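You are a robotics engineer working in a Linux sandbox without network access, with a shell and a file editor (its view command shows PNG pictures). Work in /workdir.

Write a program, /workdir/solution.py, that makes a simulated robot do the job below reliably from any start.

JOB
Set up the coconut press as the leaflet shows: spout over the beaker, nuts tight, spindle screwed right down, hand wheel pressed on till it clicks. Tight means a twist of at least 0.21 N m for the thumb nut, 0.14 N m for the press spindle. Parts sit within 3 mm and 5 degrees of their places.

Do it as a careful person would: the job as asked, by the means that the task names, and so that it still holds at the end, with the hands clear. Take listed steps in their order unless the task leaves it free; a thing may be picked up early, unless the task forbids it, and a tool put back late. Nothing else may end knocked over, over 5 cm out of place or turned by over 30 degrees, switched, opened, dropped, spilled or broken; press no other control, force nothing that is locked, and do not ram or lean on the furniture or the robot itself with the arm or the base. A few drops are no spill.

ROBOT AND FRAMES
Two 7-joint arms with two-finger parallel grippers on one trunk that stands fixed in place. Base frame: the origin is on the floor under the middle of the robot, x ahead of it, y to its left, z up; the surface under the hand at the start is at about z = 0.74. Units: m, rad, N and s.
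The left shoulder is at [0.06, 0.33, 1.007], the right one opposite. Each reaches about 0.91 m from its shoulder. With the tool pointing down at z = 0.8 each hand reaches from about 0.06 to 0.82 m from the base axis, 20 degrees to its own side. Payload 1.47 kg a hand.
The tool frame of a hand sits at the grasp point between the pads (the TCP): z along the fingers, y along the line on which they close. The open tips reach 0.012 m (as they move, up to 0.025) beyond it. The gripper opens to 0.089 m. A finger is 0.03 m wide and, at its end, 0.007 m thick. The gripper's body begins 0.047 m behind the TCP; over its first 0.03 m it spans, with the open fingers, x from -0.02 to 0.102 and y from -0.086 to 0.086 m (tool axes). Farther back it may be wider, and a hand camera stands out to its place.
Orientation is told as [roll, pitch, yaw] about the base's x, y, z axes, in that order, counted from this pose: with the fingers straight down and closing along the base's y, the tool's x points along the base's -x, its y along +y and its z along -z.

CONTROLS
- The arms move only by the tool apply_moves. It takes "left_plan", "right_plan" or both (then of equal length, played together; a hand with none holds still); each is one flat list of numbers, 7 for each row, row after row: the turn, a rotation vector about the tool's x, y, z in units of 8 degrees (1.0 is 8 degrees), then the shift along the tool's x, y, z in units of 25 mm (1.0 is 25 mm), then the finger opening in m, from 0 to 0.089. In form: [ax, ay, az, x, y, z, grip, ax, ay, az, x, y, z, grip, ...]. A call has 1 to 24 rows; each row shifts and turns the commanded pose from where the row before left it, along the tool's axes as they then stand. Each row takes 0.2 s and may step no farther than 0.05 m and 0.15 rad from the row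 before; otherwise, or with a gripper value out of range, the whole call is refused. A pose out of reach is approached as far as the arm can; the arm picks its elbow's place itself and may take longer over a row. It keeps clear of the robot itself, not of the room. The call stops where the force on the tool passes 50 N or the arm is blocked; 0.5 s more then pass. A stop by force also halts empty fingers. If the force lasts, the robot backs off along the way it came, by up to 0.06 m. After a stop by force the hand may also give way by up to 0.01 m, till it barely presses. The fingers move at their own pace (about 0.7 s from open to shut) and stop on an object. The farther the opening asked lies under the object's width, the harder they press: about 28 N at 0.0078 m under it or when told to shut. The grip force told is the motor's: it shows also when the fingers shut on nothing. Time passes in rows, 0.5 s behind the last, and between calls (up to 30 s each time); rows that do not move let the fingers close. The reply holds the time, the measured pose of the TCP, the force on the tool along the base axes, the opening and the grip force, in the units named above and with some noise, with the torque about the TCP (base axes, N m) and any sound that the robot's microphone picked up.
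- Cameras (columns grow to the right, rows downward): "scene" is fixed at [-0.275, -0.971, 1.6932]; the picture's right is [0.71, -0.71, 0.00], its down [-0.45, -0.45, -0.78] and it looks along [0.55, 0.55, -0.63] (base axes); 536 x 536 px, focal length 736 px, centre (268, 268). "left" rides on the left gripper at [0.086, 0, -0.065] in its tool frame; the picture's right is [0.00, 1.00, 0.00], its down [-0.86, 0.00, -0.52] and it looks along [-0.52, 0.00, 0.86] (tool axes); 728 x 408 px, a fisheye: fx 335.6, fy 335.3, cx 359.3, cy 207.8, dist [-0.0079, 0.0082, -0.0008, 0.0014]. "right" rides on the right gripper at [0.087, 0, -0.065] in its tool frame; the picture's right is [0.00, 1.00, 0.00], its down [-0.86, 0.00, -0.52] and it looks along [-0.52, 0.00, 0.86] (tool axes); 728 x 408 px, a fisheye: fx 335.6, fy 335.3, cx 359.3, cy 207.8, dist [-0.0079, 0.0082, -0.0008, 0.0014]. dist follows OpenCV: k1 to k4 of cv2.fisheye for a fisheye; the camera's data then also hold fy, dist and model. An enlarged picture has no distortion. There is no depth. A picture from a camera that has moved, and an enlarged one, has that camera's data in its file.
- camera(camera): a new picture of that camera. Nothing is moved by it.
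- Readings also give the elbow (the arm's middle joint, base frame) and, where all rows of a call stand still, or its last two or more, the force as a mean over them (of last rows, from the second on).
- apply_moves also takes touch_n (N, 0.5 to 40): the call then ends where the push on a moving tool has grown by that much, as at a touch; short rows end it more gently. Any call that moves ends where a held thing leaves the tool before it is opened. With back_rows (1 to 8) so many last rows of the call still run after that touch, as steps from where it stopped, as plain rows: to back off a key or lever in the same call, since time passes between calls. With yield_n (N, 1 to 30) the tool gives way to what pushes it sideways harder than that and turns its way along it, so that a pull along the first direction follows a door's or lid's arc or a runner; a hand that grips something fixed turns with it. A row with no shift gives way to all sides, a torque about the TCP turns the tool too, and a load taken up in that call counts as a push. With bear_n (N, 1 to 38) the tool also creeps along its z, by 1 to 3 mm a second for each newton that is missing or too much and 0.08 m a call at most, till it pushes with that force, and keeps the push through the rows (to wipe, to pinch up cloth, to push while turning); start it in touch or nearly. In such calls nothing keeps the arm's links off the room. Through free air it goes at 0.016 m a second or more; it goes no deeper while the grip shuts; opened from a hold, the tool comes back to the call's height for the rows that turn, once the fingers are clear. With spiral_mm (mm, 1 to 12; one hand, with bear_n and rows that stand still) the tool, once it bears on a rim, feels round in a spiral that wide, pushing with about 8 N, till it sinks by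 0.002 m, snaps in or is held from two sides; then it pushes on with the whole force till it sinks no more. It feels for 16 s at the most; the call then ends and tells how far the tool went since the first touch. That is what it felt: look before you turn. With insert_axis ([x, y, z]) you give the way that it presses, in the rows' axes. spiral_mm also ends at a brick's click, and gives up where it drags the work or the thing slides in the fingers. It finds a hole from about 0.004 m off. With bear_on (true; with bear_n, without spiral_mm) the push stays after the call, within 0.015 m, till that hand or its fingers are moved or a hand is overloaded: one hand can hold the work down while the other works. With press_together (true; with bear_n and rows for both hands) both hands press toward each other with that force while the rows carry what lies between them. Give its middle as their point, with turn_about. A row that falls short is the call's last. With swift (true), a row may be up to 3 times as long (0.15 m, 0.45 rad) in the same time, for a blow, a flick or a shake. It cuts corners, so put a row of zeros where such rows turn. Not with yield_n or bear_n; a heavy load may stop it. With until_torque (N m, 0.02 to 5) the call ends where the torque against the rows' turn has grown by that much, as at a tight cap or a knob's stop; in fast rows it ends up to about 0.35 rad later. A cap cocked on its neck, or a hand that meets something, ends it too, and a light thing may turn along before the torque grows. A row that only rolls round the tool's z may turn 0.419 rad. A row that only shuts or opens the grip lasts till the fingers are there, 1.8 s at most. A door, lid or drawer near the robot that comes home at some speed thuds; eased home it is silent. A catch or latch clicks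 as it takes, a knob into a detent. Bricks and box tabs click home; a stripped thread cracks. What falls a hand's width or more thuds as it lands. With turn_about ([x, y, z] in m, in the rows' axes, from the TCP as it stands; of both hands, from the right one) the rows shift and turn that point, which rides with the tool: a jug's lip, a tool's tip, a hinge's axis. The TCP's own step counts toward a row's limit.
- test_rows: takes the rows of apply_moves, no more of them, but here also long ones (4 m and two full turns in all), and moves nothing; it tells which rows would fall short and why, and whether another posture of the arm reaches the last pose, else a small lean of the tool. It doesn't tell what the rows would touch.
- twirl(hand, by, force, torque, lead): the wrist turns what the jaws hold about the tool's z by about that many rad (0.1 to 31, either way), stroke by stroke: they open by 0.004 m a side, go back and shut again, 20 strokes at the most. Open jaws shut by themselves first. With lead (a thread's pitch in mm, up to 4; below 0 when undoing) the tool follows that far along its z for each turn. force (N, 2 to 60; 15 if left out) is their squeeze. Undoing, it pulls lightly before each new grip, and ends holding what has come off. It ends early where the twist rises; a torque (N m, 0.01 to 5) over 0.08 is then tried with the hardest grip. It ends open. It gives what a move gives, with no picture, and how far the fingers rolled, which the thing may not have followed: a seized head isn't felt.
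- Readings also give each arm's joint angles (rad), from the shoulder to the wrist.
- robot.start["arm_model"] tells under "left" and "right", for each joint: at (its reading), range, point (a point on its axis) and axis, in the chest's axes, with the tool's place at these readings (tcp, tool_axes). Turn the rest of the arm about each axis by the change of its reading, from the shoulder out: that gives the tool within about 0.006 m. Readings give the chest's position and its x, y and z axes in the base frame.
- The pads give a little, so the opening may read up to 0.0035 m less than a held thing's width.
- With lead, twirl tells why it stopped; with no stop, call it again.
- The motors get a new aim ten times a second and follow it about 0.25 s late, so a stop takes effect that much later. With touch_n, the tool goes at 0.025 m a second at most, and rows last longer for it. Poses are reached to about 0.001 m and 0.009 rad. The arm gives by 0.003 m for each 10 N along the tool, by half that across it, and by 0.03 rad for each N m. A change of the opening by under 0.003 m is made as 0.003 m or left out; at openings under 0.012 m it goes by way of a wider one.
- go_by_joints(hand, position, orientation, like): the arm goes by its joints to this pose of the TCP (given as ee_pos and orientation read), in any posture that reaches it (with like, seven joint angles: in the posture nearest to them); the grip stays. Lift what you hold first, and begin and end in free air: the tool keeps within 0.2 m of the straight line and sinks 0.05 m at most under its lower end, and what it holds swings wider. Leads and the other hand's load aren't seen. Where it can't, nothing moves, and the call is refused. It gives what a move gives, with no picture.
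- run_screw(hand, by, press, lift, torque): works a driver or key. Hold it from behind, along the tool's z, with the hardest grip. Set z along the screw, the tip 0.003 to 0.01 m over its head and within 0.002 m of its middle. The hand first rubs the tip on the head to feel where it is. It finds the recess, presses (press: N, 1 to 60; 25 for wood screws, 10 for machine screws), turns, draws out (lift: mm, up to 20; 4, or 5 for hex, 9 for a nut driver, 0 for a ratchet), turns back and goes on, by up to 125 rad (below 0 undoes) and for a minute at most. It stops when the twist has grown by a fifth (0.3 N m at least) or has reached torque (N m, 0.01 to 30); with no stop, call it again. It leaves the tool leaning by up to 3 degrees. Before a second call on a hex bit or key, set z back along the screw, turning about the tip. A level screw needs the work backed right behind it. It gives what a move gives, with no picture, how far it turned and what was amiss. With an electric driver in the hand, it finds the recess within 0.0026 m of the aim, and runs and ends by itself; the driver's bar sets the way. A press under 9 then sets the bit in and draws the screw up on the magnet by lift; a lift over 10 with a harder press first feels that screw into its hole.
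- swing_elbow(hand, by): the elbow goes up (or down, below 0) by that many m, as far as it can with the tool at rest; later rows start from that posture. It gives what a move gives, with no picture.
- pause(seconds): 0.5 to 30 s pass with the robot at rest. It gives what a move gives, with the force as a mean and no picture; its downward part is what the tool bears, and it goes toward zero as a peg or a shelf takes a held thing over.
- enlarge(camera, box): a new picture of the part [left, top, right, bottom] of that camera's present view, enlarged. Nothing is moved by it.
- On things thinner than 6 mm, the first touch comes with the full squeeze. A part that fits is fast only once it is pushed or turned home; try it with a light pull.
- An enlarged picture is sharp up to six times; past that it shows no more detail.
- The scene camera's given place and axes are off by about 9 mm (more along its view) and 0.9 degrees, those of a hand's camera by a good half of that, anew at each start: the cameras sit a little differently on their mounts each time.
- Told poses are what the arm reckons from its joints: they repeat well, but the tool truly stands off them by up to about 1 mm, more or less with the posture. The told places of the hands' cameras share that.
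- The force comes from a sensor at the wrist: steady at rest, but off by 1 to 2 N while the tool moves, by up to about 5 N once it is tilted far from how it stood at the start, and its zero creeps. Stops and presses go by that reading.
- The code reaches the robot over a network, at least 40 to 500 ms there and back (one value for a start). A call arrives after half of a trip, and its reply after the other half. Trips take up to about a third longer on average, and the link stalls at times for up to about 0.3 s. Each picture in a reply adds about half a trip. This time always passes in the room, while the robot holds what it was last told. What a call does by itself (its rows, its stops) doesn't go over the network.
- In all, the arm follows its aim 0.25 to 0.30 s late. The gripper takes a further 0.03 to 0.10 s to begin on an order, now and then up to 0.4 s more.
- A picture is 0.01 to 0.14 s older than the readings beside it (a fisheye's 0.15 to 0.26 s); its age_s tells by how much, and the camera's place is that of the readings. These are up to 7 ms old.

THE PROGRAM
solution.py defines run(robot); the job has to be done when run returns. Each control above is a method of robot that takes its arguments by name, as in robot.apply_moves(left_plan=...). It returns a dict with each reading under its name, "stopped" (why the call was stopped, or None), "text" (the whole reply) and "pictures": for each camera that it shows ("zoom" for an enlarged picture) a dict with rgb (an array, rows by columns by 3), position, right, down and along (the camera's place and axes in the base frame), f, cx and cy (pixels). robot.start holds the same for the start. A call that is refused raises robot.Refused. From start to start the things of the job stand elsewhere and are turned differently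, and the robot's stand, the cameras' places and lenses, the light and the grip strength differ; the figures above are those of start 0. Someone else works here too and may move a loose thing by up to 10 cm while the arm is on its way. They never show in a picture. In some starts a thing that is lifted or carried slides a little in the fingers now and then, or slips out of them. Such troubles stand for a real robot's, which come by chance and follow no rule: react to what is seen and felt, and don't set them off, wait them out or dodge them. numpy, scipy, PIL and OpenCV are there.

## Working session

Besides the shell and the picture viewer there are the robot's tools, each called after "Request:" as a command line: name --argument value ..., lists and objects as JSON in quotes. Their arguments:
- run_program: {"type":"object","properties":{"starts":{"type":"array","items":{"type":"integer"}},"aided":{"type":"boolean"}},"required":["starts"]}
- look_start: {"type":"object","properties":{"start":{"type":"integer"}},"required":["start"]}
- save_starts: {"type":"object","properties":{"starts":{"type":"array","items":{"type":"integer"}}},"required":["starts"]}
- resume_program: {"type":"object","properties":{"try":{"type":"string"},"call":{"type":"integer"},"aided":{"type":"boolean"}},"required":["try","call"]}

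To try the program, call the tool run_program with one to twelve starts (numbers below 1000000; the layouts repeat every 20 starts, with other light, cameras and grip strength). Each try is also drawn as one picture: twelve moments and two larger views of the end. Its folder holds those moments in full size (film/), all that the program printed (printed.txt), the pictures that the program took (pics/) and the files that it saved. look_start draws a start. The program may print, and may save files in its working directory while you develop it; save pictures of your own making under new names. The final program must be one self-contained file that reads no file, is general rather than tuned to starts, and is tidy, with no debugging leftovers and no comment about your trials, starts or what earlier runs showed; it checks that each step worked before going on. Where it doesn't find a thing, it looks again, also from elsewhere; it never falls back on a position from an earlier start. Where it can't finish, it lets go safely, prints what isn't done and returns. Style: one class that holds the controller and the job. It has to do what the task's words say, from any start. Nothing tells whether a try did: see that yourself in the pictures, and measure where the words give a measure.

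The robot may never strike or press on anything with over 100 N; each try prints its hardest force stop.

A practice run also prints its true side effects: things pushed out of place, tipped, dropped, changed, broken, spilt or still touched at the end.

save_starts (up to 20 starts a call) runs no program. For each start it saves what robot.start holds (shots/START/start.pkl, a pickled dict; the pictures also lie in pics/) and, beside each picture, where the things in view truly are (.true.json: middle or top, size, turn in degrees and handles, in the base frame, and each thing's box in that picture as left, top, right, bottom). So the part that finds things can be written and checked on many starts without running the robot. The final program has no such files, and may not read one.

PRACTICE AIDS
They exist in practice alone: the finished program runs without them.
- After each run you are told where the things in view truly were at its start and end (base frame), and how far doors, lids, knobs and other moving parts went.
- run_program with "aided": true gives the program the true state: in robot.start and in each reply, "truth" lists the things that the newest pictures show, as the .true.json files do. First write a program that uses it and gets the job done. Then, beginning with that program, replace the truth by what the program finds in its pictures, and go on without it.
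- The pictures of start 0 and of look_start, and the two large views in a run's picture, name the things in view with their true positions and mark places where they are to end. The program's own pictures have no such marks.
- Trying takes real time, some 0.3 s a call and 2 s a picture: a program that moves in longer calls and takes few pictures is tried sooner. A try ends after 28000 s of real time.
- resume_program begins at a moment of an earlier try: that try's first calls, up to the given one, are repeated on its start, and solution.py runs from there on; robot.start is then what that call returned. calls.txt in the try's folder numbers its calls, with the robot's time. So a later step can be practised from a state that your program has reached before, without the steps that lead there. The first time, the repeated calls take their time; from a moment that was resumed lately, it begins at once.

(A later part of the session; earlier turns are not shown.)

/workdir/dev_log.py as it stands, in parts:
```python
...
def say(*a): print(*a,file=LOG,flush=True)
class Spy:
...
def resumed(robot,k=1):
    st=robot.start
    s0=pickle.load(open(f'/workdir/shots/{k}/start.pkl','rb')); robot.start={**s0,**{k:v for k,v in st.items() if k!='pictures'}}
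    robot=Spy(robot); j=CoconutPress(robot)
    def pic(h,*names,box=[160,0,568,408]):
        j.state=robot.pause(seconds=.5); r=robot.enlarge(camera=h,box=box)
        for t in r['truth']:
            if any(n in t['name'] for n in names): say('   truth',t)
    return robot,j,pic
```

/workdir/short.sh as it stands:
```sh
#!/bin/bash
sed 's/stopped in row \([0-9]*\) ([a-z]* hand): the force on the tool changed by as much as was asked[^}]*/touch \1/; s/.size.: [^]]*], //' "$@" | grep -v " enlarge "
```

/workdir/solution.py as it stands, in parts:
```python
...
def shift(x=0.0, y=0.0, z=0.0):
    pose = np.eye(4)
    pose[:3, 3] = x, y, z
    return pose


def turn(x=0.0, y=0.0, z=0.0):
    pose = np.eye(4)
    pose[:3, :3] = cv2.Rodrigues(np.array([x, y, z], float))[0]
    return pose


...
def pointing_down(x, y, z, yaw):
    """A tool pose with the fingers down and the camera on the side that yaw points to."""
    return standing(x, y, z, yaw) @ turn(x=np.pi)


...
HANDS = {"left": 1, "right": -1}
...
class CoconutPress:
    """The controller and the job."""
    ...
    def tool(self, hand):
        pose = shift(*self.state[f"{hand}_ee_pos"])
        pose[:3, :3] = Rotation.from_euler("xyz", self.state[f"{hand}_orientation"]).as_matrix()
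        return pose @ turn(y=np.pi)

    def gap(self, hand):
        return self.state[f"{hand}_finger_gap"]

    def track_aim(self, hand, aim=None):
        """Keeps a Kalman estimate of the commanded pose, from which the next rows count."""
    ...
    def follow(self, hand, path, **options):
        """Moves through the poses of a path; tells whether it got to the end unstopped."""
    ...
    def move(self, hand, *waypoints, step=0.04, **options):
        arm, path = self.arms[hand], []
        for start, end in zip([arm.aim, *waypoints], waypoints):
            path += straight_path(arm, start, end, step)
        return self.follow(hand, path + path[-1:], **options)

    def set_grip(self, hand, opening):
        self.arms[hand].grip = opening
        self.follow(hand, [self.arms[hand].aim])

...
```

```bash
cd /workdir && ./short.sh runs/013*/log.txt | cut -c1-200; tail -3 runs/013*/calls.txt
```

```text
#1 t108 apply l  p [326.1 392.1  58.4] o [-0.004, 0.004, 2.354] F [0.1, -0.1, 0.3] M [0.02, 0.01, 0.0] g 74.4 0.0 
#2 t110 apply l  p [326.5 392.1  59.1] o [-0.004, 0.004, 2.354] F [0.4, 0.2, 1.8] M [0.02, 0.09, -0.02] g 48.8 3.1 
#3 t111 apply l  p [326.8 392.1 118.3] o [-0.004, 0.004, 2.354] F [-0.1, 0.0, -1.0] M [0.0, -0.01, 0.01] g 48.5 2.6 
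   truth {'name': 'grated coconut cake', 'centre': [0.327, 0.392, 0.827], 'yaw': -93.0, 'tilt': 0, 'foot_top_z': [0.803, 0.851]}
#6 t117 apply l  p [530.9  37.9 288.9] o [0.005, -0.003, 2.464] F [-0.1, -0.1, -0.5] M [0.02, -0.01, 0.0] g 48.5 1.4 
#7 t119 apply l  p [528.5  37.2 197.1] o [0.003, 0.0, 2.458] F [0.2, -0.3, -1.0] M [0.04, 0.02, -0.02] g 48.5 1.9 
   truth {'name': 'grated coconut cake', 'centre': [0.528, 0.038, 0.899], 'yaw': -91.0, 'tilt': 2, 'foot_top_z': [0.874, 0.924]}
#10 t124 apply l {'touch_n': 2} p [529.2  37.6 147.6] o [0.003, 0.0, 2.458] F [0.4, -0.1, -0.7] M [0.02, 0.05, -0.01] g 48.5 2.0 
   truth {'name': 'grated coconut cake', 'centre': [0.529, 0.038, 0.85], 'yaw': -91.0, 'tilt': 2, 'foot_top_z': [0.825, 0.875]}
#13 t126 apply l  p [529.2  37.6 147.8] o [0.003, 0.0, 2.458] F [0.4, -0.2, 0.2] M [0.03, 0.06, 0.0] g 55.9 0.0 
   truth {'name': 'press basket', 'centre': [0.53, 0.037, 0.841], 'yaw': -160.0, 'tilt': 0, 'foot_top_z': [0.81, 0.872]}
   truth {'name': 'grated coconut cake', 'centre': [0.526, 0.04, 0.834], 'yaw': -90.0, 'tilt': 0, 'foot_top_z': [0.81, 0.858]}
#16 t130 apply l  p [528.9  37.6 177.9] o [0.003, 0.0, 2.458] F [0.2, -0.1, -0.1] M [0.02, 0.04, -0.01] g 55.9 0.1 
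   truth {'name': 'press basket', 'centre': [0.53, 0.037, 0.841], 'yaw': -160.0, 'tilt': 0, 'foot_top_z': [0.81, 0.872]}
   truth {'name': 'grated coconut cake', 'centre': [0.526, 0.04, 0.834], 'yaw': -90.0, 'tilt': 0, 'foot_top_z': [0.81, 0.858]}
#19 t133 apply l  p [529.1  37.4 291. ] o [0.003, 0.002, 2.458] F [0.2, -0.4, -0.5] M [0.06, 0.03, 0.0] g 56.2 0.0 
#20 t137 apply l  p [359.8 520.4 330.6] o [0.0, 0.0, -2.576] F [0.1, -0.2, 0.0] M [0.02, 0.02, -0.01] g 55.9 0.0 
===== plate
#21 t141 apply r  p [ 302.3 -144.7   73.3] o [0.002, -0.002, 2.355] F [-0.4, 0.5, 0.1] M [-0.06, -0.06, 0.01] g 50.0 0.0 
#22 t143 apply r {'touch_n': 6} p [ 301.4 -145.1   42.6] o [0.002, -0.002, 2.355] F [-0.1, 0.2, 0.1] M [-0.02, -0.03, 0.01] g 50.0 0.0 
#23 t145 apply r  p [ 301.3 -145.1   42.7] o [0.002, 0.0, 2.355] F [-0.1, 0.2, 0.0] M [-0.02, -0.04, 0.01] g 23.3 27.0 
hold [ 0.42 -0.65 42.7 ]
#24 t147 apply r  p [ 301.7 -145.2  102.8] o [0.002, 0.0, 2.355] F [-0.2, 0.2, -1.2] M [-0.03, -0.05, 0.01] g 23.3 27.6 
   truth {'name': 'pressing plate', 'centre': [0.302, -0.145, 0.819], 'yaw': 150.0, 'tilt': 0, 'foot_top_z': [0.8, 0.838]}
#27 t152 apply r  p [527.8  37.7 289.3] o [-0.005, 0.002, 2.459] F [-0.2, 0.3, -1.1] M [-0.02, -0.04, 0.02] g 23.3 27.5 
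#28 t154 apply r  p [527.6  37.6 185.8] o [-0.004, 0.002, 2.461] F [-0.2, 0.0, -1.1] M [0.01, -0.05, 0.01] g 23.3 27.6 
   truth {'name': 'pressing plate', 'centre': [0.528, 0.038, 0.902], 'yaw': 156.0, 'tilt': 0, 'foot_top_z': [0.883, 0.922]}
goal [527.8   37.54 160.7 ]
#31 t157 apply r {'touch_n': 1.5} p [527.5  38.1 172.6] o [-0.004, 0.002, 2.461] F [-0.2, 0.0, -1.2] M [0.01, -0.05, 0.01] g 23.3 27.6 {'stopped': "touch 7}
   truth {'name': 'grated coconut cake', 'centre': [0.526, 0.04, 0.834], 'yaw': -90.0, 'tilt': 0, 'foot_top_z': [0.81, 0.858]}
   truth {'name': 'pressing plate', 'centre': [0.529, 0.038, 0.889], 'yaw': 156.0, 'tilt': 0, 'foot_top_z': [0.87, 0.908]}
#34 t160 apply r  p [527.8  38.  172.9] o [-0.004, 0.002, 2.461] F [-0.3, 0.1, 0.1] M [0.0, -0.07, 0.01] g 34.4 0.0 
#35 t162 apply r  p [527.3  37.1 211. ] o [0.004, -0.002, 2.461] F [-0.1, 0.0, 0.0] M [0.02, -0.03, 0.02] g 34.4 0.0 
   truth {'name': 'grated coconut cake', 'centre': [0.527, 0.04, 0.834], 'yaw': -90.0, 'tilt': 0, 'foot_top_z': [0.81, 0.858]}
   truth {'name': 'pressing plate', 'centre': [0.53, 0.038, 0.877], 'yaw': 156.0, 'tilt': 0, 'foot_top_z': [0.858, 0.896]}
#38 t164 apply r  p [528.   37.1 290.1] o [0.004, -0.002, 2.461] F [-0.4, 0.1, 0.1] M [0.0, -0.07, 0.02] g 34.4 0.1 
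===== bar
#39 t170 apply r  p [ 548.5 -290.9   58.3] o [0.0, 0.0, -2.096] F [-0.2, 0.2, 0.2] M [-0.03, -0.05, 0.02] g 54.4 0.0 
#40 t172 apply r {'touch_n': 6} p [ 548.  -290.6   27.6] o [0.0, 0.0, -2.098] F [-0.1, 0.2, 0.1] M [-0.02, -0.02, 0.0] g 54.4 0.0 
#41 t173 apply r  p [ 548.  -290.6   27.7] o [0.0, 0.0, -2.096] F [0.0, 0.2, 0.0] M [0.06, -0.06, 0.0] g 31.8 27.8 
hold [-0.35  0.2  27.7 ]
#42 t175 apply r  p [ 548.1 -291.4   87.6] o [0.0, 0.0, -2.096] F [-0.2, 0.1, -2.6] M [0.0, -0.06, 0.01] g 31.8 27.9 
   truth {'name': 'cross bar', 'centre': [0.548, -0.293, 0.81], 'yaw': 60.0, 'tilt': 0, 'foot_top_z': [0.8, 0.821]}
#45 t181 apply r  p [528.5  37.1 290.2] o [0.0, 0.0, -1.466] F [0.0, 0.0, -2.8] M [0.02, -0.03, 0.01] g 31.8 27.8 
#46 t182 apply r  p [528.3  36.9 239.7] o [0.0, 0.0, -1.464] F [0.0, 0.1, -2.7] M [-0.01, -0.01, 0.01] g 31.8 27.7 
   truth {'name': 'cross bar', 'centre': [0.529, 0.036, 0.963], 'yaw': 96.0, 'tilt': 0, 'foot_top_z': [0.952, 0.973]}
goal [528.09  37.62 189.7 ]
#49 t189 apply r {'touch_n': 4} p [528.6  37.  189.5] o [0.0, 0.0, -1.466] F [-0.3, 0.2, -2.2] M [0.03, -0.03, 0.02] g 31.8 28.0 {'stopped': "touch 20}
   truth {'name': 'grated coconut cake', 'centre': [0.527, 0.04, 0.834], 'yaw': -90.0, 'tilt': 0, 'foot_top_z': [0.81, 0.858]}
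   truth {'name': 'cross bar', 'centre': [0.529, 0.036, 0.913], 'yaw': 96.0, 'tilt': 0, 'foot_top_z': [0.902, 0.923]}
#52 t192 apply r  p [527.7  38.2 189.5] o [0.0, 0.0, -1.464] F [0.0, 0.1, 0.2] M [0.01, -0.01, 0.01] g 54.8 0.0 
#53 t194 apply r  p [528.6  37.5 239.8] o [0.0, 0.0, -1.464] F [-0.3, 0.2, 0.1] M [-0.03, -0.04, 0.0] g 54.8 0.1 
   truth {'name': 'grated coconut cake', 'centre': [0.527, 0.04, 0.834], 'yaw': -90.0, 'tilt': 0, 'foot_top_z': [0.81, 0.858]}
   truth {'name': 'cross bar', 'centre': [0.529, 0.036, 0.912], 'yaw': 96.0, 'tilt': 0, 'foot_top_z': [0.902, 0.923]}
#56 t197 apply r  p [527.9  37.4 289.8] o [0.0, 0.0, -1.464] F [-0.1, 0.1, -0.1] M [0.0, -0.02, 0.0] g 54.8 0.0 
===== nut
#57 t202 apply r  p [ 331.1 -252.2   58.3] o [0.0, 0.002, 3.138] F [0.2, 0.1, 0.0] M [0.01, 0.0, 0.02] g 54.8 0.0 
#58 t205 apply r {'touch_n': 6} p [ 332.2 -252.    28.3] o [0.0, 0.002, 3.138] F [-0.2, 0.0, 0.1] M [0.01, -0.04, 0.02] g 54.8 0.0 
#59 t206 apply r  p [ 332.2 -252.1   28.3] o [0.0, 0.002, 3.138] F [-0.4, 0.2, 0.2] M [-0.03, -0.06, 0.02] g 29.6 25.4 
hold [-0.26 -0.1  28.3 ]
#60 t208 apply r  p [ 332.2 -251.8   89.1] o [0.0, 0.002, 3.138] F [-0.2, 0.2, -0.7] M [-0.02, -0.03, 0.01] g 29.6 25.3 
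   truth {'name': 'coconut press base', 'centre': [0.497, 0.034, 0.838], 'yaw': -84.0, 'tilt': 0, 'foot_top_z': [0.74, 0.936]}
   truth {'name': 'grated coconut cake', 'centre': [0.527, 0.04, 0.834], 'yaw': -90.0, 'tilt': 0, 'foot_top_z': [0.81, 0.858]}
   truth {'name': 'thumb nut', 'centre': [0.332, -0.252, 0.808], 'yaw': -173.0, 'tilt': 0, 'foot_top_z': [0.8, 0.817]}
   truth {'name': 'thumb nut', 'centre': [0.307, -0.437, 0.748], 'yaw': 38.0, 'tilt': 0, 'foot_top_z': [0.74, 0.756]}
   truth {'name': 'coconut dish', 'centre': [0.326, 0.392, 0.745], 'yaw': -93.0, 'tilt': 0, 'foot_top_z': [0.74, 0.75]}
#63 t213 apply r  p [537.2 -44.2 289.8] o [0.002, 0.0, -3.037] F [-0.3, 0.1, -0.4] M [0.0, -0.07, 0.01] g 29.6 26.4 
#64 t214 apply r  p [536.8 -44.1 255.5] o [0.002, 0.0, -3.037] F [-0.2, 0.2, -0.4] M [-0.02, -0.02, 0.01] g 29.6 25.3 
   truth {'name': 'coconut press base', 'centre': [0.497, 0.034, 0.838], 'yaw': -84.0, 'tilt': 0, 'foot_top_z': [0.74, 0.936]}
   truth {'name': 'grated coconut cake', 'centre': [0.527, 0.04, 0.834], 'yaw': -90.0, 'tilt': 0, 'foot_top_z': [0.81, 0.858]}
   truth {'name': 'thumb nut', 'centre': [0.537, -0.044, 0.976], 'yaw': -166.0, 'tilt': 0, 'foot_top_z': [0.968, 0.984]}
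   truth {'name': 'thumb nut', 'centre': [0.307, -0.437, 0.748], 'yaw': 38.0, 'tilt': 0, 'foot_top_z': [0.74, 0.756]}
   truth {'name': 'coconut dish', 'centre': [0.326, 0.392, 0.745], 'yaw': -93.0, 'tilt': 0, 'foot_top_z': [0.74, 0.75]}
goal [536.96 -44.25 206.3 ]
#67 t219 apply r {'touch_n': 4} p [536.9 -44.5 213.7] o [0.002, 0.0, -3.037] F [-0.2, -0.1, 0.7] M [-0.03, -0.01, 0.0] g 29.6 25.4 {'stopped': "touch 16}
   truth {'name': 'coconut press base', 'centre': [0.497, 0.034, 0.838], 'yaw': -84.0, 'tilt': 0, 'foot_top_z': [0.74, 0.936]}
   truth {'name': 'grated coconut cake', 'centre': [0.527, 0.04, 0.834], 'yaw': -90.0, 'tilt': 0, 'foot_top_z': [0.81, 0.858]}
   truth {'name': 'thumb nut', 'centre': [0.537, -0.045, 0.933], 'yaw': -165.0, 'tilt': 0, 'foot_top_z': [0.925, 0.941]}
   truth {'name': 'thumb nut', 'centre': [0.307, -0.437, 0.748], 'yaw': 38.0, 'tilt': 0, 'foot_top_z': [0.74, 0.756]}
   truth {'name': 'coconut dish', 'centre': [0.326, 0.392, 0.745], 'yaw': -93.0, 'tilt': 0, 'foot_top_z': [0.74, 0.75]}
127 219.4 s apply_moves
128 220.6 s pause
129 220.8 s enlarge
```

```bash
cd /workdir && cat > dev_x2.py <<'EOF'
def run(robot):
    robot,j,pic=resumed(robot); h='right'
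    j.arms[h].grip=.02
    for k in range(5):
        j.state=robot.twirl(hand=h,by=6.28,force=15,torque=0.3,lead=2.0); 
        if k==0 or j.state['stopped']: say(j.state['text'][:300],'...',j.state['text'][-400:])
        stop=j.state['stopped']
        pic(h,'thumb')
        if stop and 'twist' in stop: break
EOF
cat src/*.py dev_log.py dev_x2.py > solution.py
```

```text
(no output)
```

Request:
resume_program --try "013_start1" --call 129 --aided true

```text
start 1: the program ran to its end; ended at 342 s after 15 calls; force stops 0; side effects: press nut0 is still touched; picture: runs/014_start1/film.png
truly, at the start (base frame, m): coconut press base middle [0.497, 0.034, 0.838], turned -84.0 degrees; milk beaker middle [0.295, 0.129, 0.76], turned 32.0 degrees; spout pan middle [0.477, 0.237, 0.753], turned -70.0 degrees; press basket middle [0.525, 0.417, 0.771], turned -145.0 degrees; grated coconut cake middle [0.326, 0.392, 0.768], turned -93.0 degrees; pressing plate middle [0.302, -0.145, 0.759], turned 150.0 degrees; cross bar middle [0.548, -0.291, 0.75], turned 60.0 degrees; thumb nut middle [0.332, -0.252, 0.748], turned -173.0 degrees; thumb nut middle [0.307, -0.437, 0.748], turned 38.0 degrees; press spindle middle [0.33, -0.021, 0.752], turned -116.0 degrees; hand wheel middle [0.394, -0.33, 0.756], turned -144.0 degrees; spindle holder middle [0.425, -0.21, 0.755], turned -90.0 degrees; leaflet middle [0.736, -0.035, 0.873], turned -91.0 degrees
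truly, at the end (base frame, m): coconut press base middle [0.497, 0.034, 0.838], turned -84.0 degrees; milk beaker middle [0.435, 0.028, 0.775], turned 38.0 degrees; spout pan middle [0.514, 0.035, 0.819], turned -83.0 degrees; press basket middle [0.529, 0.038, 0.841], turned -160.0 degrees; grated coconut cake middle [0.529, 0.038, 0.834], turned -92.0 degrees; pressing plate middle [0.529, 0.039, 0.877], turned 157.0 degrees; cross bar middle [0.529, 0.037, 0.912], turned 96.0 degrees; thumb nut middle [0.537, -0.045, 0.93], turned 16.0 degrees; press spindle middle [0.33, -0.021, 0.752], turned -116.0 degrees; hand wheel middle [0.394, -0.33, 0.756], turned -144.0 degrees; leaflet middle [0.736, -0.035, 0.873], turned -91.0 degrees; spindle holder middle [0.425, -0.21, 0.755], turned -90.0 degrees; coconut dish middle [0.326, 0.392, 0.745], turned -93.0 degrees
```

```bash
cd /workdir && ./short.sh runs/014*/log.txt | grep -v 0.307| cut -c1-420; tail -3 runs/014*/calls.txt
```

```text
#1 t247 twirl r {'by': 6.28, 'force': 15, 'torque': 0.3, 'lead': 2.0} p [536.1 -44.7 221.8] o [-0.002, 0.004, -3.04] F [-0.4, 0.3, 0.2] M [-0.04, -0.07, 0.0] g 44.4 0.0 {'fingers rolled': 6.283, 'strokes': 4}
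time_s: 247.1
left_ee_pos: [0.3603, 0.5203, 1.0706]
left_orientation: [0.0, 0.0, -2.581]
left_force: [-0.1, -0.4, -0.3]
left_mean force: [-0.02, -0.4, -0.34]
left_moment: [0.06, -0.01, 0.0]
left_finger_gap: 0.0562
left_finger_force: 0.0
left_joint angles: [-1.079, -0.464, 0.401, 2.147, 0.178, 1.428, ... 
right_force: [-0.4, 0.3, 0.2]
right_mean force: [-0.24, 0.22, 0.19]
right_moment: [-0.04, -0.07, 0.0]
right_finger_gap: 0.0444
right_finger_force: 0.0
right_joint angles: [-0.003, 0.344, 0.635, 1.689, -0.218, 1.176, 0.585]
right_elbow: [0.1989, -0.2988, 1.269]
chest position: [-0.0002, 0.0001, 1.0071]
chest axes: [[1.0, 0.0, 0.0], [0.0, 1.0, 0.0], [0.0, 0.0, 1.0]]
fingers rolled: 6.283
strokes: 4
   truth {'name': 'thumb nut', 'centre': [0.537, -0.045, 0.933], 'yaw': -161.0, 'tilt': 0, 'foot_top_z': [0.925, 0.941]}
#4 t277 twirl r {'by': 6.28, 'force': 15, 'torque': 0.3, 'lead': 2.0} p [536.1 -44.9 221.5] o [-0.006, 0.002, -3.038] F [-0.3, 0.2, 0.1] M [-0.01, -0.06, 0.01] g 44.4 0.0 {'fingers rolled': 6.283, 'strokes': 4}
   truth {'name': 'thumb nut', 'centre': [0.537, -0.045, 0.931], 'yaw': -160.0, 'tilt': 0, 'foot_top_z': [0.923, 0.939]}
#7 t307 twirl r {'by': 6.28, 'force': 15, 'torque': 0.3, 'lead': 2.0} p [536.9 -45.  220.2] o [-0.012, 0.002, -3.04] F [-0.5, -0.2, 0.0] M [0.04, -0.08, 0.02] g 44.4 0.1 {'fingers rolled': 6.283, 'strokes': 4}
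   truth {'name': 'thumb nut', 'centre': [0.537, -0.045, 0.93], 'yaw': -160.0, 'tilt': 0, 'foot_top_z': [0.922, 0.938]}
#10 t337 twirl r {'by': 6.28, 'force': 15, 'torque': 0.3, 'lead': 2.0} p [536.9 -44.6 222.1] o [-0.019, 0.012, -2.052] F [-0.3, -0.2, 0.5] M [0.03, -0.08, 0.02] g 0.0 22.3 {'stopped': 'the grip shut on nothing', 'fingers rolled': 3.159, 'strokes': 3}
time_s: 336.6
left_ee_pos: [0.3603, 0.5203, 1.0707]
left_orientation: [0.0, 0.0, -2.581]
left_force: [-0.2, -0.1, -0.3]
left_mean force: [-0.23, -0.06, -0.27]
left_moment: [0.03, -0.02, -0.01]
left_finger_gap: 0.0562
left_finger_force: 0.0
left_joint angles: [-1.077, -0.463, 0.401, 2.147, 0.178, 1.4 ... ight_mean force: [-0.27, 0.11, 1.17]
right_moment: [0.03, -0.08, 0.02]
right_finger_gap: 0.0
right_finger_force: 22.3
right_joint angles: [0.187, 0.311, 0.398, 1.686, -0.105, 1.168, -0.482]
right_elbow: [0.1899, -0.285, 1.2708]
chest position: [-0.0002, 0.0001, 1.0071]
chest axes: [[1.0, 0.0, 0.0], [0.0, 1.0, 0.0], [0.0, 0.0, 1.0]]
fingers rolled: 3.159
strokes: 3
stopped: the grip shut on nothing
   truth {'name': 'thumb nut', 'centre': [0.537, -0.045, 0.93], 'yaw': 16.0, 'tilt': 0, 'foot_top_z': [0.922, 0.938]}
#13 t340 twirl r {'by': 6.28, 'force': 15, 'torque': 0.3, 'lead': 2.0} p [536.9 -44.6 222.1] o [-0.019, 0.012, -2.052] F [-0.5, 0.1, 0.4] M [-0.02, -0.07, 0.01] g 0.0 22.4 {'stopped': 'the jaws are shut, and hold nothing', 'fingers rolled': 0.0, 'strokes': 0}
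time_s: 340.3
left_ee_pos: [0.3603, 0.5203, 1.0707]
left_orientation: [0.0, 0.0, -2.581]
left_force: [-0.2, -0.1, -0.3]
left_mean force: [-0.22, -0.06, -0.27]
left_moment: [0.03, -0.02, -0.01]
left_finger_gap: 0.0562
left_finger_force: 0.0
left_joint angles: [-1.077, -0.463, 0.401, 2.147, 0.178, 1.4 ... orce: [-0.42, -0.04, 0.28]
right_moment: [-0.02, -0.07, 0.01]
right_finger_gap: 0.0
right_finger_force: 22.4
right_joint angles: [0.187, 0.311, 0.398, 1.686, -0.105, 1.168, -0.482]
right_elbow: [0.1899, -0.285, 1.2708]
chest position: [-0.0002, 0.0001, 1.0071]
chest axes: [[1.0, 0.0, 0.0], [0.0, 1.0, 0.0], [0.0, 0.0, 1.0]]
fingers rolled: 0.0
strokes: 0
stopped: the jaws are shut, and hold nothing
   truth {'name': 'thumb nut', 'centre': [0.537, -0.045, 0.93], 'yaw': 16.0, 'tilt': 0, 'foot_top_z': [0.922, 0.938]}
142 340.3 s twirl
143 341.5 s pause
144 341.7 s enlarge
```

```bash
cd /workdir && cat > dev_x2.py <<'EOF'
def run(robot):
    robot,j,pic=resumed(robot); h='right'; arm=j.arms[h]
    arm.grip=.02
    def roll(by,step,pitch=0,**o):
        n=int(np.ceil(abs(by)/step))
        return j.follow(h,[arm.aim@turn(z=a)@shift(z=a*pitch/2/np.pi) for a in np.linspace(0,by,n+1)[1:]],**o)
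    def tr():
        for t in robot.enlarge(camera=h,box=[300,200,428,328])['truth']:
            if 'thumb' in t['name'] and t['centre'][2]>.8: say('    ',t['centre'],t['yaw'],t['tilt'],t['foot_top_z'])
    roll(1.8,.3,0,until_torque=.15); tr()
    for k in range(8):
        j.set_grip(h,.04); roll(-4.4,.4); j.set_grip(h,.02)
        ok=roll(4.4,.2,.0015,until_torque=.15); tr()
        if not ok: break
    j.state=robot.pause(seconds=.5); say(j.state['right_moment'])
    roll(.5,.03,until_torque=.25); tr()
    j.state=robot.pause(seconds=.5); say(j.state['right_moment'])
EOF
cat src/*.py dev_log.py dev_x2.py > solution.py
```

```text
(no output)
```

Request:
resume_program --try "013_start1" --call 129 --aided true

```text
start 1: the program ran to its end; ended at 315 s after 46 calls; force stops 0; side effects: none; picture: runs/015_start1/film.png
truly, at the start (base frame, m): coconut press base middle [0.497, 0.034, 0.838], turned -84.0 degrees; milk beaker middle [0.295, 0.129, 0.76], turned 32.0 degrees; spout pan middle [0.477, 0.237, 0.753], turned -70.0 degrees; press basket middle [0.525, 0.417, 0.771], turned -145.0 degrees; grated coconut cake middle [0.326, 0.392, 0.768], turned -93.0 degrees; pressing plate middle [0.302, -0.145, 0.759], turned 150.0 degrees; cross bar middle [0.548, -0.291, 0.75], turned 60.0 degrees; thumb nut middle [0.332, -0.252, 0.748], turned -173.0 degrees; thumb nut middle [0.307, -0.437, 0.748], turned 38.0 degrees; press spindle middle [0.33, -0.021, 0.752], turned -116.0 degrees; hand wheel middle [0.394, -0.33, 0.756], turned -144.0 degrees; spindle holder middle [0.425, -0.21, 0.755], turned -90.0 degrees; leaflet middle [0.736, -0.035, 0.873], turned -91.0 degrees
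truly, at the end (base frame, m): coconut press base middle [0.497, 0.034, 0.838], turned -84.0 degrees; milk beaker middle [0.435, 0.028, 0.775], turned 38.0 degrees; spout pan middle [0.514, 0.035, 0.819], turned -83.0 degrees; press basket middle [0.529, 0.038, 0.841], turned -160.0 degrees; pressing plate middle [0.529, 0.039, 0.877], turned 157.0 degrees; cross bar middle [0.529, 0.037, 0.912], turned 96.0 degrees; thumb nut middle [0.537, -0.045, 0.933], turned -67.0 degrees; thumb nut middle [0.307, -0.437, 0.748], turned 38.0 degrees; press spindle middle [0.33, -0.021, 0.752], turned -116.0 degrees; hand wheel middle [0.394, -0.33, 0.756], turned -144.0 degrees; leaflet middle [0.736, -0.035, 0.873], turned -91.0 degrees; spindle holder middle [0.425, -0.21, 0.755], turned -90.0 degrees; coconut dish middle [0.326, 0.392, 0.745], turned -93.0 degrees
```

```bash
cd /workdir && ./short.sh runs/015*/log.txt | cut -c1-420; tail -3 runs/015*/calls.txt
```

```text
#1 t221 apply r {'until_torque': 0.15} p [537.1 -44.3 224.1] o [0.0, 0.0, 1.442] F [-0.5, -0.5, 0.2] M [0.0, -0.02, 0.02] g 29.6 25.5 
     [0.537, -0.044, 0.943] 92.0 4 [0.934, 0.952]
#3 t222 apply r  p [537.1 -44.3 224.2] o [-0.002, 0.0, 1.445] F [-0.4, 0.0, 0.6] M [0.01, -0.07, 0.02] g 39.6 0.1 
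#4 t225 apply r  p [536.5 -44.1 223.6] o [0.0, -0.003, -0.431] F [-0.4, 0.6, -0.1] M [-0.09, -0.07, 0.01] g 39.6 0.1 
#5 t227 apply r  p [537.2 -42.8 226.5] o [0.0, -0.004, -0.434] F [-0.1, 0.2, 1.3] M [-0.03, -0.03, 0.01] g 20.0 0.0 {'stopped': 'stopped in row 1 (right hand): the held thing left the tool; the commanded pose is now the measured one', 'stopped in row 1 (right hand)': 'the held thing left the tool; the commanded pose is now the measured one'}
#6 t232 apply r {'until_torque': 0.15} p [537.3 -43.5 226.5] o [-0.001, 0.002, 1.443] F [-0.1, 0.4, 0.3] M [-0.04, -0.05, 0.01] g 20.0 0.1 
     [0.537, -0.045, 0.933] 67.0 0 [0.925, 0.941]
#8 t233 apply r  p [537.2 -43.3 226.5] o [-0.002, 0.002, 1.447] F [-0.4, 0.3, 0.2] M [-0.02, -0.08, 0.01] g 40.0 0.1 
#9 t236 apply r  p [537.1 -43.  226.5] o [0.005, -0.004, -0.433] F [-0.6, 0.2, 0.4] M [-0.01, -0.09, 0.01] g 40.0 0.0 
#10 t238 apply r  p [537.1 -43.1 226.6] o [0.004, -0.004, -0.436] F [-0.5, 0.3, 0.4] M [-0.04, -0.06, 0.01] g 20.0 0.0 
#11 t243 apply r {'until_torque': 0.15} p [537.2 -43.  226.6] o [-0.002, 0.0, 1.447] F [-0.1, 0.5, 0.0] M [-0.06, -0.02, 0.01] g 20.0 0.0 
     [0.537, -0.045, 0.933] 44.0 0 [0.925, 0.941]
#13 t244 apply r  p [537.2 -42.9 226.5] o [-0.002, 0.0, 1.449] F [-0.2, 0.2, 0.4] M [-0.03, -0.04, 0.02] g 40.0 0.1 
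#14 t247 apply r  p [538.  -43.2 226.4] o [0.005, 0.0, -0.427] F [-0.2, 0.2, 0.2] M [-0.02, -0.04, 0.01] g 40.0 0.0 
#15 t248 apply r  p [537.6 -42.9 226.5] o [-0.002, -0.007, -0.43] F [-0.2, 0.0, 0.0] M [0.0, -0.04, 0.01] g 20.0 0.1 
#16 t254 apply r {'until_torque': 0.15} p [537.1 -42.8 226.7] o [-0.004, 0.004, 1.449] F [-0.4, 0.2, 0.4] M [-0.01, -0.07, 0.02] g 20.0 0.1 
     [0.537, -0.045, 0.933] 19.0 0 [0.925, 0.941]
#18 t255 apply r  p [537.2 -42.8 226.7] o [-0.004, 0.004, 1.452] F [-0.3, 0.3, 0.2] M [-0.03, -0.06, 0.01] g 40.0 0.1 
#19 t258 apply r  p [537.2 -43.6 226.6] o [0.005, -0.005, -0.428] F [-0.4, -0.1, 0.3] M [0.02, -0.07, 0.01] g 40.0 0.1 
#20 t259 apply r  p [537.1 -43.6 226.4] o [0.005, -0.003, -0.431] F [-0.2, 0.1, 0.6] M [-0.04, -0.07, 0.01] g 20.0 0.1 
#21 t264 apply r {'until_torque': 0.15} p [537.2 -43.6 226.5] o [-0.002, 0.0, 1.448] F [-0.5, 0.3, 0.1] M [-0.03, -0.07, 0.01] g 20.0 0.0 
     [0.537, -0.045, 0.933] -2.0 0 [0.925, 0.941]
#23 t266 apply r  p [537.  -43.4 226.8] o [-0.002, 0.0, 1.452] F [-0.5, 0.2, 0.2] M [-0.01, -0.09, 0.01] g 40.0 0.1 
#24 t269 apply r  p [537.6 -43.1 226.8] o [0.002, -0.002, -0.433] F [0.3, 0.2, 0.1] M [-0.01, 0.01, 0.0] g 40.0 0.1 
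#25 t270 apply r  p [537.5 -42.5 226.4] o [0.003, -0.006, -0.435] F [0.0, 0.2, 0.7] M [-0.03, -0.03, 0.01] g 20.0 0.0 
#26 t275 apply r {'until_torque': 0.15} p [537.2 -43.3 227.1] o [-0.003, 0.002, 1.445] F [-0.3, 0.1, 0.2] M [0.0, -0.06, 0.02] g 20.0 0.0 
     [0.537, -0.045, 0.933] -29.0 0 [0.925, 0.941]
#28 t276 apply r  p [537.1 -42.9 226.7] o [-0.004, 0.001, 1.449] F [-0.1, 0.1, 0.2] M [0.01, -0.03, 0.02] g 40.0 0.0 
#29 t280 apply r  p [537.4 -42.9 227.1] o [0.002, -0.002, -0.429] F [-0.2, 0.4, 0.8] M [-0.06, -0.04, 0.0] g 40.0 0.0 
#30 t281 apply r  p [537.7 -43.2 226.6] o [-0.001, -0.002, -0.431] F [0.0, 0.1, 0.2] M [0.01, -0.02, 0.02] g 20.0 0.0 
#31 t286 apply r {'until_torque': 0.15} p [537.3 -43.1 226.1] o [-0.007, 0.0, 1.449] F [-0.3, 0.5, -0.2] M [-0.05, -0.06, 0.01] g 20.0 0.1 
     [0.537, -0.045, 0.933] -44.0 0 [0.925, 0.941]
#33 t287 apply r  p [537.1 -43.  226.6] o [-0.007, 0.0, 1.452] F [-0.3, 0.3, 0.2] M [-0.02, -0.07, 0.01] g 40.0 0.1 
#34 t290 apply r  p [537.3 -42.9 227.2] o [0.003, -0.002, -0.431] F [-0.4, 0.1, 0.1] M [0.02, -0.07, 0.0] g 40.0 0.1 
#35 t291 apply r  p [537.3 -43.  226.8] o [0.003, 0.0, -0.435] F [-0.4, 0.1, 0.0] M [0.0, -0.07, 0.01] g 20.0 0.0 
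#36 t296 apply r {'until_torque': 0.15} p [536.7 -43.1 226.5] o [-0.006, 0.004, 1.45] F [-0.7, 0.2, 0.3] M [-0.01, -0.11, 0.01] g 20.0 0.1 
     [0.537, -0.045, 0.933] -55.0 0 [0.925, 0.941]
#38 t298 apply r  p [536.9 -43.2 226.7] o [-0.006, 0.004, 1.449] F [-0.4, 0.1, 0.0] M [0.01, -0.07, 0.01] g 40.0 0.0 
#39 t301 apply r  p [536.8 -43.4 226.8] o [0.004, 0.0, -0.427] F [-0.5, 0.2, 0.0] M [-0.01, -0.1, 0.02] g 40.0 0.1 
#40 t302 apply r  p [536.7 -43.3 226.7] o [-0.002, -0.007, -0.429] F [-0.5, 0.0, 0.1] M [0.02, -0.09, 0.01] g 20.0 0.1 
#41 t307 apply r {'until_torque': 0.15} p [537.  -42.9 226.1] o [0.0, 0.001, 1.443] F [-0.2, 0.0, 0.2] M [0.01, -0.04, 0.01] g 20.0 0.1 
     [0.537, -0.045, 0.933] -67.0 0 [0.925, 0.941]
[-0.02, -0.1, 0.01]
#44 t313 apply r {'until_torque': 0.25} p [537.2 -42.3 226.4] o [-0.002, -0.001, 0.949] F [-0.4, 0.1, 0.0] M [0.0, -0.08, 0.02] g 20.0 0.0 
     [0.537, -0.045, 0.933] -67.0 0 [0.925, 0.941]
[0.03, -0.1, 0.02]
173 312.9 s apply_moves
174 313.1 s enlarge
175 314.4 s pause
```

```bash
cd /workdir && python3 - <<'EOF'
s=open('dev_log.py').read()
s=s.replace("    robot=Spy(robot); j=CoconutPress(robot)\n","    robot=Spy(robot); robot.start=s0; j=CoconutPress(robot); j.state=robot.pause(seconds=.5)\n    for h in HANDS: j.track_aim(h); j.arms[h].grip=j.gap(h); say(h,j.tool(h)[:3,3]*1000)\n")
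open('dev_log.py','w').write(s)
s=open('dev_x2.py').read()
s=s.replace("    roll(1.8,","    j.follow(h,[arm.aim]*5,bear_n=4,spiral_mm=3); say(j.state['text'][-300:]); tr()\n    roll(1.8,")
open('dev_x2.py','w').write(s)
EOF
cat src/*.py dev_log.py dev_x2.py > solution.py
```

```text
(no output)
```

Request:
resume_program --try "013_start1" --call 129 --aided true

```text
start 1: the program ran to its end; ended at 330 s after 49 calls; force stops 0; side effects: press nut0 is still touched; picture: runs/016_start1/film.png
truly, at the start (base frame, m): coconut press base middle [0.497, 0.034, 0.838], turned -84.0 degrees; milk beaker middle [0.295, 0.129, 0.76], turned 32.0 degrees; spout pan middle [0.477, 0.237, 0.753], turned -70.0 degrees; press basket middle [0.525, 0.417, 0.771], turned -145.0 degrees; grated coconut cake middle [0.326, 0.392, 0.768], turned -93.0 degrees; pressing plate middle [0.302, -0.145, 0.759], turned 150.0 degrees; cross bar middle [0.548, -0.291, 0.75], turned 60.0 degrees; thumb nut middle [0.332, -0.252, 0.748], turned -173.0 degrees; thumb nut middle [0.307, -0.437, 0.748], turned 38.0 degrees; press spindle middle [0.33, -0.021, 0.752], turned -116.0 degrees; hand wheel middle [0.394, -0.33, 0.756], turned -144.0 degrees; spindle holder middle [0.425, -0.21, 0.755], turned -90.0 degrees; leaflet middle [0.736, -0.035, 0.873], turned -91.0 degrees
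truly, at the end (base frame, m): coconut press base middle [0.497, 0.033, 0.838], turned -84.0 degrees; milk beaker middle [0.435, 0.027, 0.775], turned 38.0 degrees; spout pan middle [0.514, 0.035, 0.819], turned -83.0 degrees; press basket middle [0.529, 0.037, 0.841], turned -160.0 degrees; pressing plate middle [0.529, 0.038, 0.877], turned 157.0 degrees; cross bar middle [0.529, 0.037, 0.912], turned 96.0 degrees; thumb nut middle [0.536, -0.045, 0.926], turned -150.0 degrees; thumb nut middle [0.307, -0.437, 0.748], turned 38.0 degrees; press spindle middle [0.33, -0.021, 0.752], turned -116.0 degrees; hand wheel middle [0.394, -0.33, 0.756], turned -144.0 degrees; leaflet middle [0.736, -0.035, 0.873], turned -91.0 degrees; spindle holder middle [0.425, -0.21, 0.755], turned -90.0 degrees; coconut dish middle [0.326, 0.392, 0.745], turned -93.0 degrees
```

```bash
cd /workdir && ./short.sh runs/016*/log.txt | cut -c1-420; tail -3 runs/016*/calls.txt
```

```text
left [ 360.3  520.3 1070.7]
right [537.3 -44.2 963.9]
#2 t234 apply r {'bear_n': 4, 'spiral_mm': 3} p [535.8 -46.  214.3] o [-0.01, 0.007, -3.06] F [0.0, 1.3, 0.0] M [0.01, -0.06, 0.01] g 29.2 24.8 {'stopped': 'stopped in row 5 (right hand): it sank and bears again, or is held from two sides; the commanded pose is now the measured one', 'the right tool went since the first touch': [-0.0008, -0.0014, -0.0003], 'stopped in row 5 (right hand)': 'it sank and bears again, or
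 tool went since the first touch: [-0.0008, -0.0014, -0.0003]
chest position: [-0.0002, 0.0001, 1.0071]
chest axes: [[1.0, -0.0001, 0.0], [0.0001, 1.0, 0.0], [0.0, 0.0, 1.0]]
stopped in row 5 (right hand): it sank and bears again, or is held from two sides; the commanded pose is now the measured one
     [0.536, -0.046, 0.934] -161.0 1 [0.925, 0.942]
#4 t236 apply r {'until_torque': 0.15} p [535.4 -46.  213.9] o [-0.003, -0.01, 1.422] F [0.2, 1.4, -1.6] M [-0.06, -0.11, 0.04] g 29.2 24.6 
     [0.536, -0.045, 0.933] 96.0 0 [0.925, 0.941]
#6 t238 apply r  p [535.8 -45.9 214.5] o [-0.003, -0.01, 1.422] F [-0.3, 0.3, 0.5] M [-0.03, -0.06, 0.01] g 39.6 0.1 
#7 t240 apply r  p [535.4 -46.1 214. ] o [0.009, 0.0, -0.452] F [-0.2, 0.5, 0.3] M [-0.06, -0.05, 0.02] g 39.6 0.1 
#8 t242 apply r  p [535.7 -45.6 214.2] o [0.009, 0.0, -0.456] F [1.3, 2.3, 0.3] M [-0.02, -0.05, 0.03] g 30.0 23.8 
#9 t247 apply r {'until_torque': 0.15} p [535.4 -45.  213.3] o [-0.009, -0.009, 1.424] F [-1.2, 3.2, 0.2] M [-0.03, -0.1, 0.05] g 30.0 24.7 
     [0.536, -0.045, 0.932] -156.0 0 [0.924, 0.94]
#11 t248 apply r  p [536.1 -46.1 214.2] o [-0.009, -0.009, 1.421] F [-0.3, 0.2, 0.2] M [-0.03, -0.06, 0.02] g 40.0 0.1 
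#12 t251 apply r  p [535.9 -45.9 214. ] o [0.01, 0.0, -0.457] F [-0.4, 0.1, 0.0] M [0.01, -0.09, 0.0] g 40.0 0.1 
#13 t252 apply r  p [536.  -45.7 214.2] o [0.01, -0.002, -0.457] F [1.2, 1.4, 0.7] M [0.02, -0.09, 0.02] g 29.6 23.6 
#14 t258 apply r {'until_torque': 0.15} p [535.6 -45.1 213.7] o [-0.002, -0.01, 1.419] F [-1.1, 2.9, 0.3] M [0.01, -0.08, 0.04] g 29.2 23.4 
     [0.536, -0.045, 0.931] -51.0 0 [0.923, 0.939]
#16 t259 apply r  p [536.2 -46.2 214.7] o [-0.003, -0.01, 1.419] F [-0.5, 0.2, 0.2] M [-0.02, -0.09, 0.01] g 39.6 0.2 
#17 t262 apply r  p [535.2 -46.  214.6] o [0.009, 0.0, -0.452] F [-0.4, 0.1, 0.4] M [0.03, -0.07, 0.02] g 39.6 0.1 
#18 t264 apply r  p [535.6 -45.5 214.7] o [0.01, 0.0, -0.459] F [1.0, 2.1, 0.3] M [0.0, -0.11, 0.02] g 29.6 25.9 
#19 t269 apply r {'until_torque': 0.15} p [535.4 -45.3 213.7] o [-0.005, -0.01, 1.419] F [-1.1, 2.8, 0.0] M [0.01, -0.1, 0.04] g 29.6 26.4 
     [0.536, -0.045, 0.931] 58.0 0 [0.923, 0.939]
#21 t270 apply r  p [536.2 -46.2 214.7] o [-0.005, -0.01, 1.428] F [-0.2, 0.1, 0.1] M [0.0, -0.05, 0.02] g 40.0 0.0 
#22 t273 apply r  p [536.1 -46.4 214.8] o [0.01, 0.0, -0.455] F [-0.3, 0.3, 0.1] M [-0.04, -0.07, 0.02] g 40.0 0.2 
#23 t274 apply r  p [535.7 -45.4 214.4] o [0.009, 0.0, -0.457] F [0.6, 0.8, 0.2] M [-0.04, -0.04, 0.01] g 29.6 25.4 
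#24 t279 apply r {'until_torque': 0.15} p [535.6 -45.2 213.4] o [-0.007, -0.009, 1.419] F [-1.1, 3.0, 0.1] M [-0.01, -0.1, 0.05] g 29.6 24.9 
     [0.536, -0.045, 0.93] 165.0 0 [0.922, 0.938]
#26 t281 apply r  p [536.1 -46.2 214.3] o [-0.007, -0.009, 1.419] F [-0.3, 0.3, 0.2] M [-0.02, -0.06, 0.01] g 40.0 0.1 
#27 t284 apply r  p [535.6 -45.9 214.6] o [0.012, 0.004, -0.457] F [-0.3, 0.2, -0.1] M [-0.01, -0.05, 0.01] g 40.0 0.0 
#28 t285 apply r  p [535.6 -45.5 214.6] o [0.01, 0.004, -0.459] F [0.4, 1.3, 0.1] M [-0.01, -0.1, 0.03] g 29.2 24.3 
#29 t290 apply r {'until_torque': 0.15} p [535.4 -45.3 213.5] o [-0.003, -0.012, 1.419] F [-0.8, 3.0, 0.2] M [0.05, -0.1, 0.04] g 29.2 23.3 
     [0.536, -0.045, 0.929] -85.0 0 [0.921, 0.937]
#31 t291 apply r  p [536.1 -46.2 214.6] o [-0.003, -0.012, 1.428] F [-0.3, 0.0, 0.0] M [0.01, -0.06, 0.0] g 39.6 0.1 
#32 t294 apply r  p [536.  -46.6 214.4] o [0.01, 0.002, -0.459] F [-0.5, -0.2, 0.4] M [0.04, -0.09, 0.03] g 39.6 0.1 
#33 t296 apply r  p [536.2 -45.8 214.8] o [0.012, 0.0, -0.457] F [0.9, 2.2, 0.4] M [0.03, -0.1, 0.02] g 30.0 27.1 
#34 t301 apply r {'until_torque': 0.15} p [535.5 -45.  213.7] o [-0.005, -0.011, 1.42] F [-1.2, 2.7, 0.1] M [0.03, -0.1, 0.04] g 30.0 27.3 
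     [0.536, -0.045, 0.928] 23.0 0 [0.92, 0.936]
#36 t302 apply r  p [536.  -45.8 214.9] o [-0.007, -0.012, 1.419] F [-0.4, 0.1, 0.1] M [-0.01, -0.08, 0.02] g 40.0 0.1 
#37 t306 apply r  p [536.  -46.  214.1] o [0.011, 0.003, -0.461] F [-0.5, 0.1, -0.1] M [0.0, -0.1, 0.01] g 40.0 0.1 
#38 t307 apply r  p [536.  -45.6 214.1] o [0.012, 0.004, -0.463] F [0.4, 1.6, 0.0] M [0.01, -0.1, 0.02] g 29.6 24.0 
#39 t312 apply r {'until_torque': 0.15} p [535.7 -45.1 213.4] o [-0.003, -0.009, 1.419] F [-1.0, 2.8, 0.1] M [0.1, -0.12, 0.04] g 29.2 23.4 
     [0.536, -0.045, 0.927] 129.0 0 [0.919, 0.935]
#41 t313 apply r  p [536.2 -46.2 214.6] o [-0.004, -0.009, 1.426] F [-0.5, -0.2, 0.0] M [0.05, -0.09, 0.02] g 39.6 0.0 
#42 t316 apply r  p [535.9 -46.2 215. ] o [0.009, 0.002, -0.456] F [-0.6, 0.2, 0.3] M [0.0, -0.1, 0.02] g 39.6 0.1 
#43 t317 apply r  p [536.3 -45.8 214.9] o [0.01, 0.002, -0.459] F [0.7, 2.2, 0.0] M [0.01, -0.13, 0.01] g 29.6 26.4 
#44 t322 apply r {'until_torque': 0.15} p [535.7 -44.8 213.8] o [-0.006, -0.014, 1.421] F [-1.4, 2.6, 0.1] M [0.04, -0.09, 0.04] g 29.6 26.2 
     [0.536, -0.045, 0.926] -122.0 0 [0.918, 0.934]
[0.05, -0.07, 0.03]
#47 t328 apply r {'until_torque': 0.25} p [536.  -45.2 213.7] o [0.004, -0.015, 0.918] F [1.4, 4.0, 0.0] M [0.08, -0.15, 0.06] g 29.6 25.4 
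     [0.536, -0.045, 0.926] -150.0 0 [0.918, 0.934]
[0.1, -0.14, 0.05]
176 328.2 s apply_moves
177 328.4 s enlarge
178 329.7 s pause
```

```bash
cd /workdir && cat > dev_x2.py <<'EOF'
def run(robot):
    robot,j,pic=resumed(robot); h='right'; arm=j.arms[h]
    arm.grip=.02
    def roll(by,step,pitch=0,**o):
        n=int(np.ceil(abs(by)/step))
        return j.follow(h,[arm.aim@turn(z=a)@shift(z=a*pitch/2/np.pi) for a in np.linspace(0,by,n+1)[1:]],**o)
    def tr():
        for t in robot.enlarge(camera=h,box=[300,200,428,328])['truth']:
            if ('thumb' in t['name'] or 'base' in t['name']) and t['centre'][2]>.8: say('    ',t['centre'],t['yaw'],t['tilt'],t['foot_top_z'])
    j.set_grip(h,.04); j.move(h,pointing_down(.5364,-.045,.74+.207,2.5)); j.set_grip(h,.02); tr()
    roll(3,.1,until_torque=.06); tr()
    for k in range(14):
        roll(.1,.05); 
        if k%3==2: tr()
    say(j.state['text'][-200:])
    j.set_grip(h,.04); tr()
EOF
cat src/*.py dev_log.py dev_x2.py > solution.py
```

```text
(no output)
```

Request:
resume_program --try "016_start1" --call 178 --aided true

```text
start 1: the program ran to its end; ended at 364 s after 28 calls; force stops 0; side effects: none; picture: runs/017_start1/film.png
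truly, at the start (base frame, m): coconut press base middle [0.497, 0.034, 0.838], turned -84.0 degrees; milk beaker middle [0.295, 0.129, 0.76], turned 32.0 degrees; spout pan middle [0.477, 0.237, 0.753], turned -70.0 degrees; press basket middle [0.525, 0.417, 0.771], turned -145.0 degrees; grated coconut cake middle [0.326, 0.392, 0.768], turned -93.0 degrees; pressing plate middle [0.302, -0.145, 0.759], turned 150.0 degrees; cross bar middle [0.548, -0.291, 0.75], turned 60.0 degrees; thumb nut middle [0.332, -0.252, 0.748], turned -173.0 degrees; thumb nut middle [0.307, -0.437, 0.748], turned 38.0 degrees; press spindle middle [0.33, -0.021, 0.752], turned -116.0 degrees; hand wheel middle [0.394, -0.33, 0.756], turned -144.0 degrees; spindle holder middle [0.425, -0.21, 0.755], turned -90.0 degrees; leaflet middle [0.736, -0.035, 0.873], turned -91.0 degrees
truly, at the end (base frame, m): coconut press base middle [0.497, 0.033, 0.838], turned -84.0 degrees; milk beaker middle [0.435, 0.027, 0.775], turned 38.0 degrees; spout pan middle [0.514, 0.035, 0.819], turned -83.0 degrees; press basket middle [0.529, 0.037, 0.841], turned -160.0 degrees; pressing plate middle [0.529, 0.038, 0.877], turned 157.0 degrees; cross bar middle [0.529, 0.037, 0.912], turned 96.0 degrees; thumb nut middle [0.536, -0.045, 0.926], turned 162.0 degrees; thumb nut middle [0.307, -0.437, 0.748], turned 38.0 degrees; press spindle middle [0.33, -0.021, 0.752], turned -116.0 degrees; hand wheel middle [0.394, -0.33, 0.756], turned -144.0 degrees; leaflet middle [0.736, -0.035, 0.873], turned -91.0 degrees; spindle holder middle [0.425, -0.21, 0.755], turned -90.0 degrees; coconut dish middle [0.326, 0.392, 0.745], turned -93.0 degrees
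```

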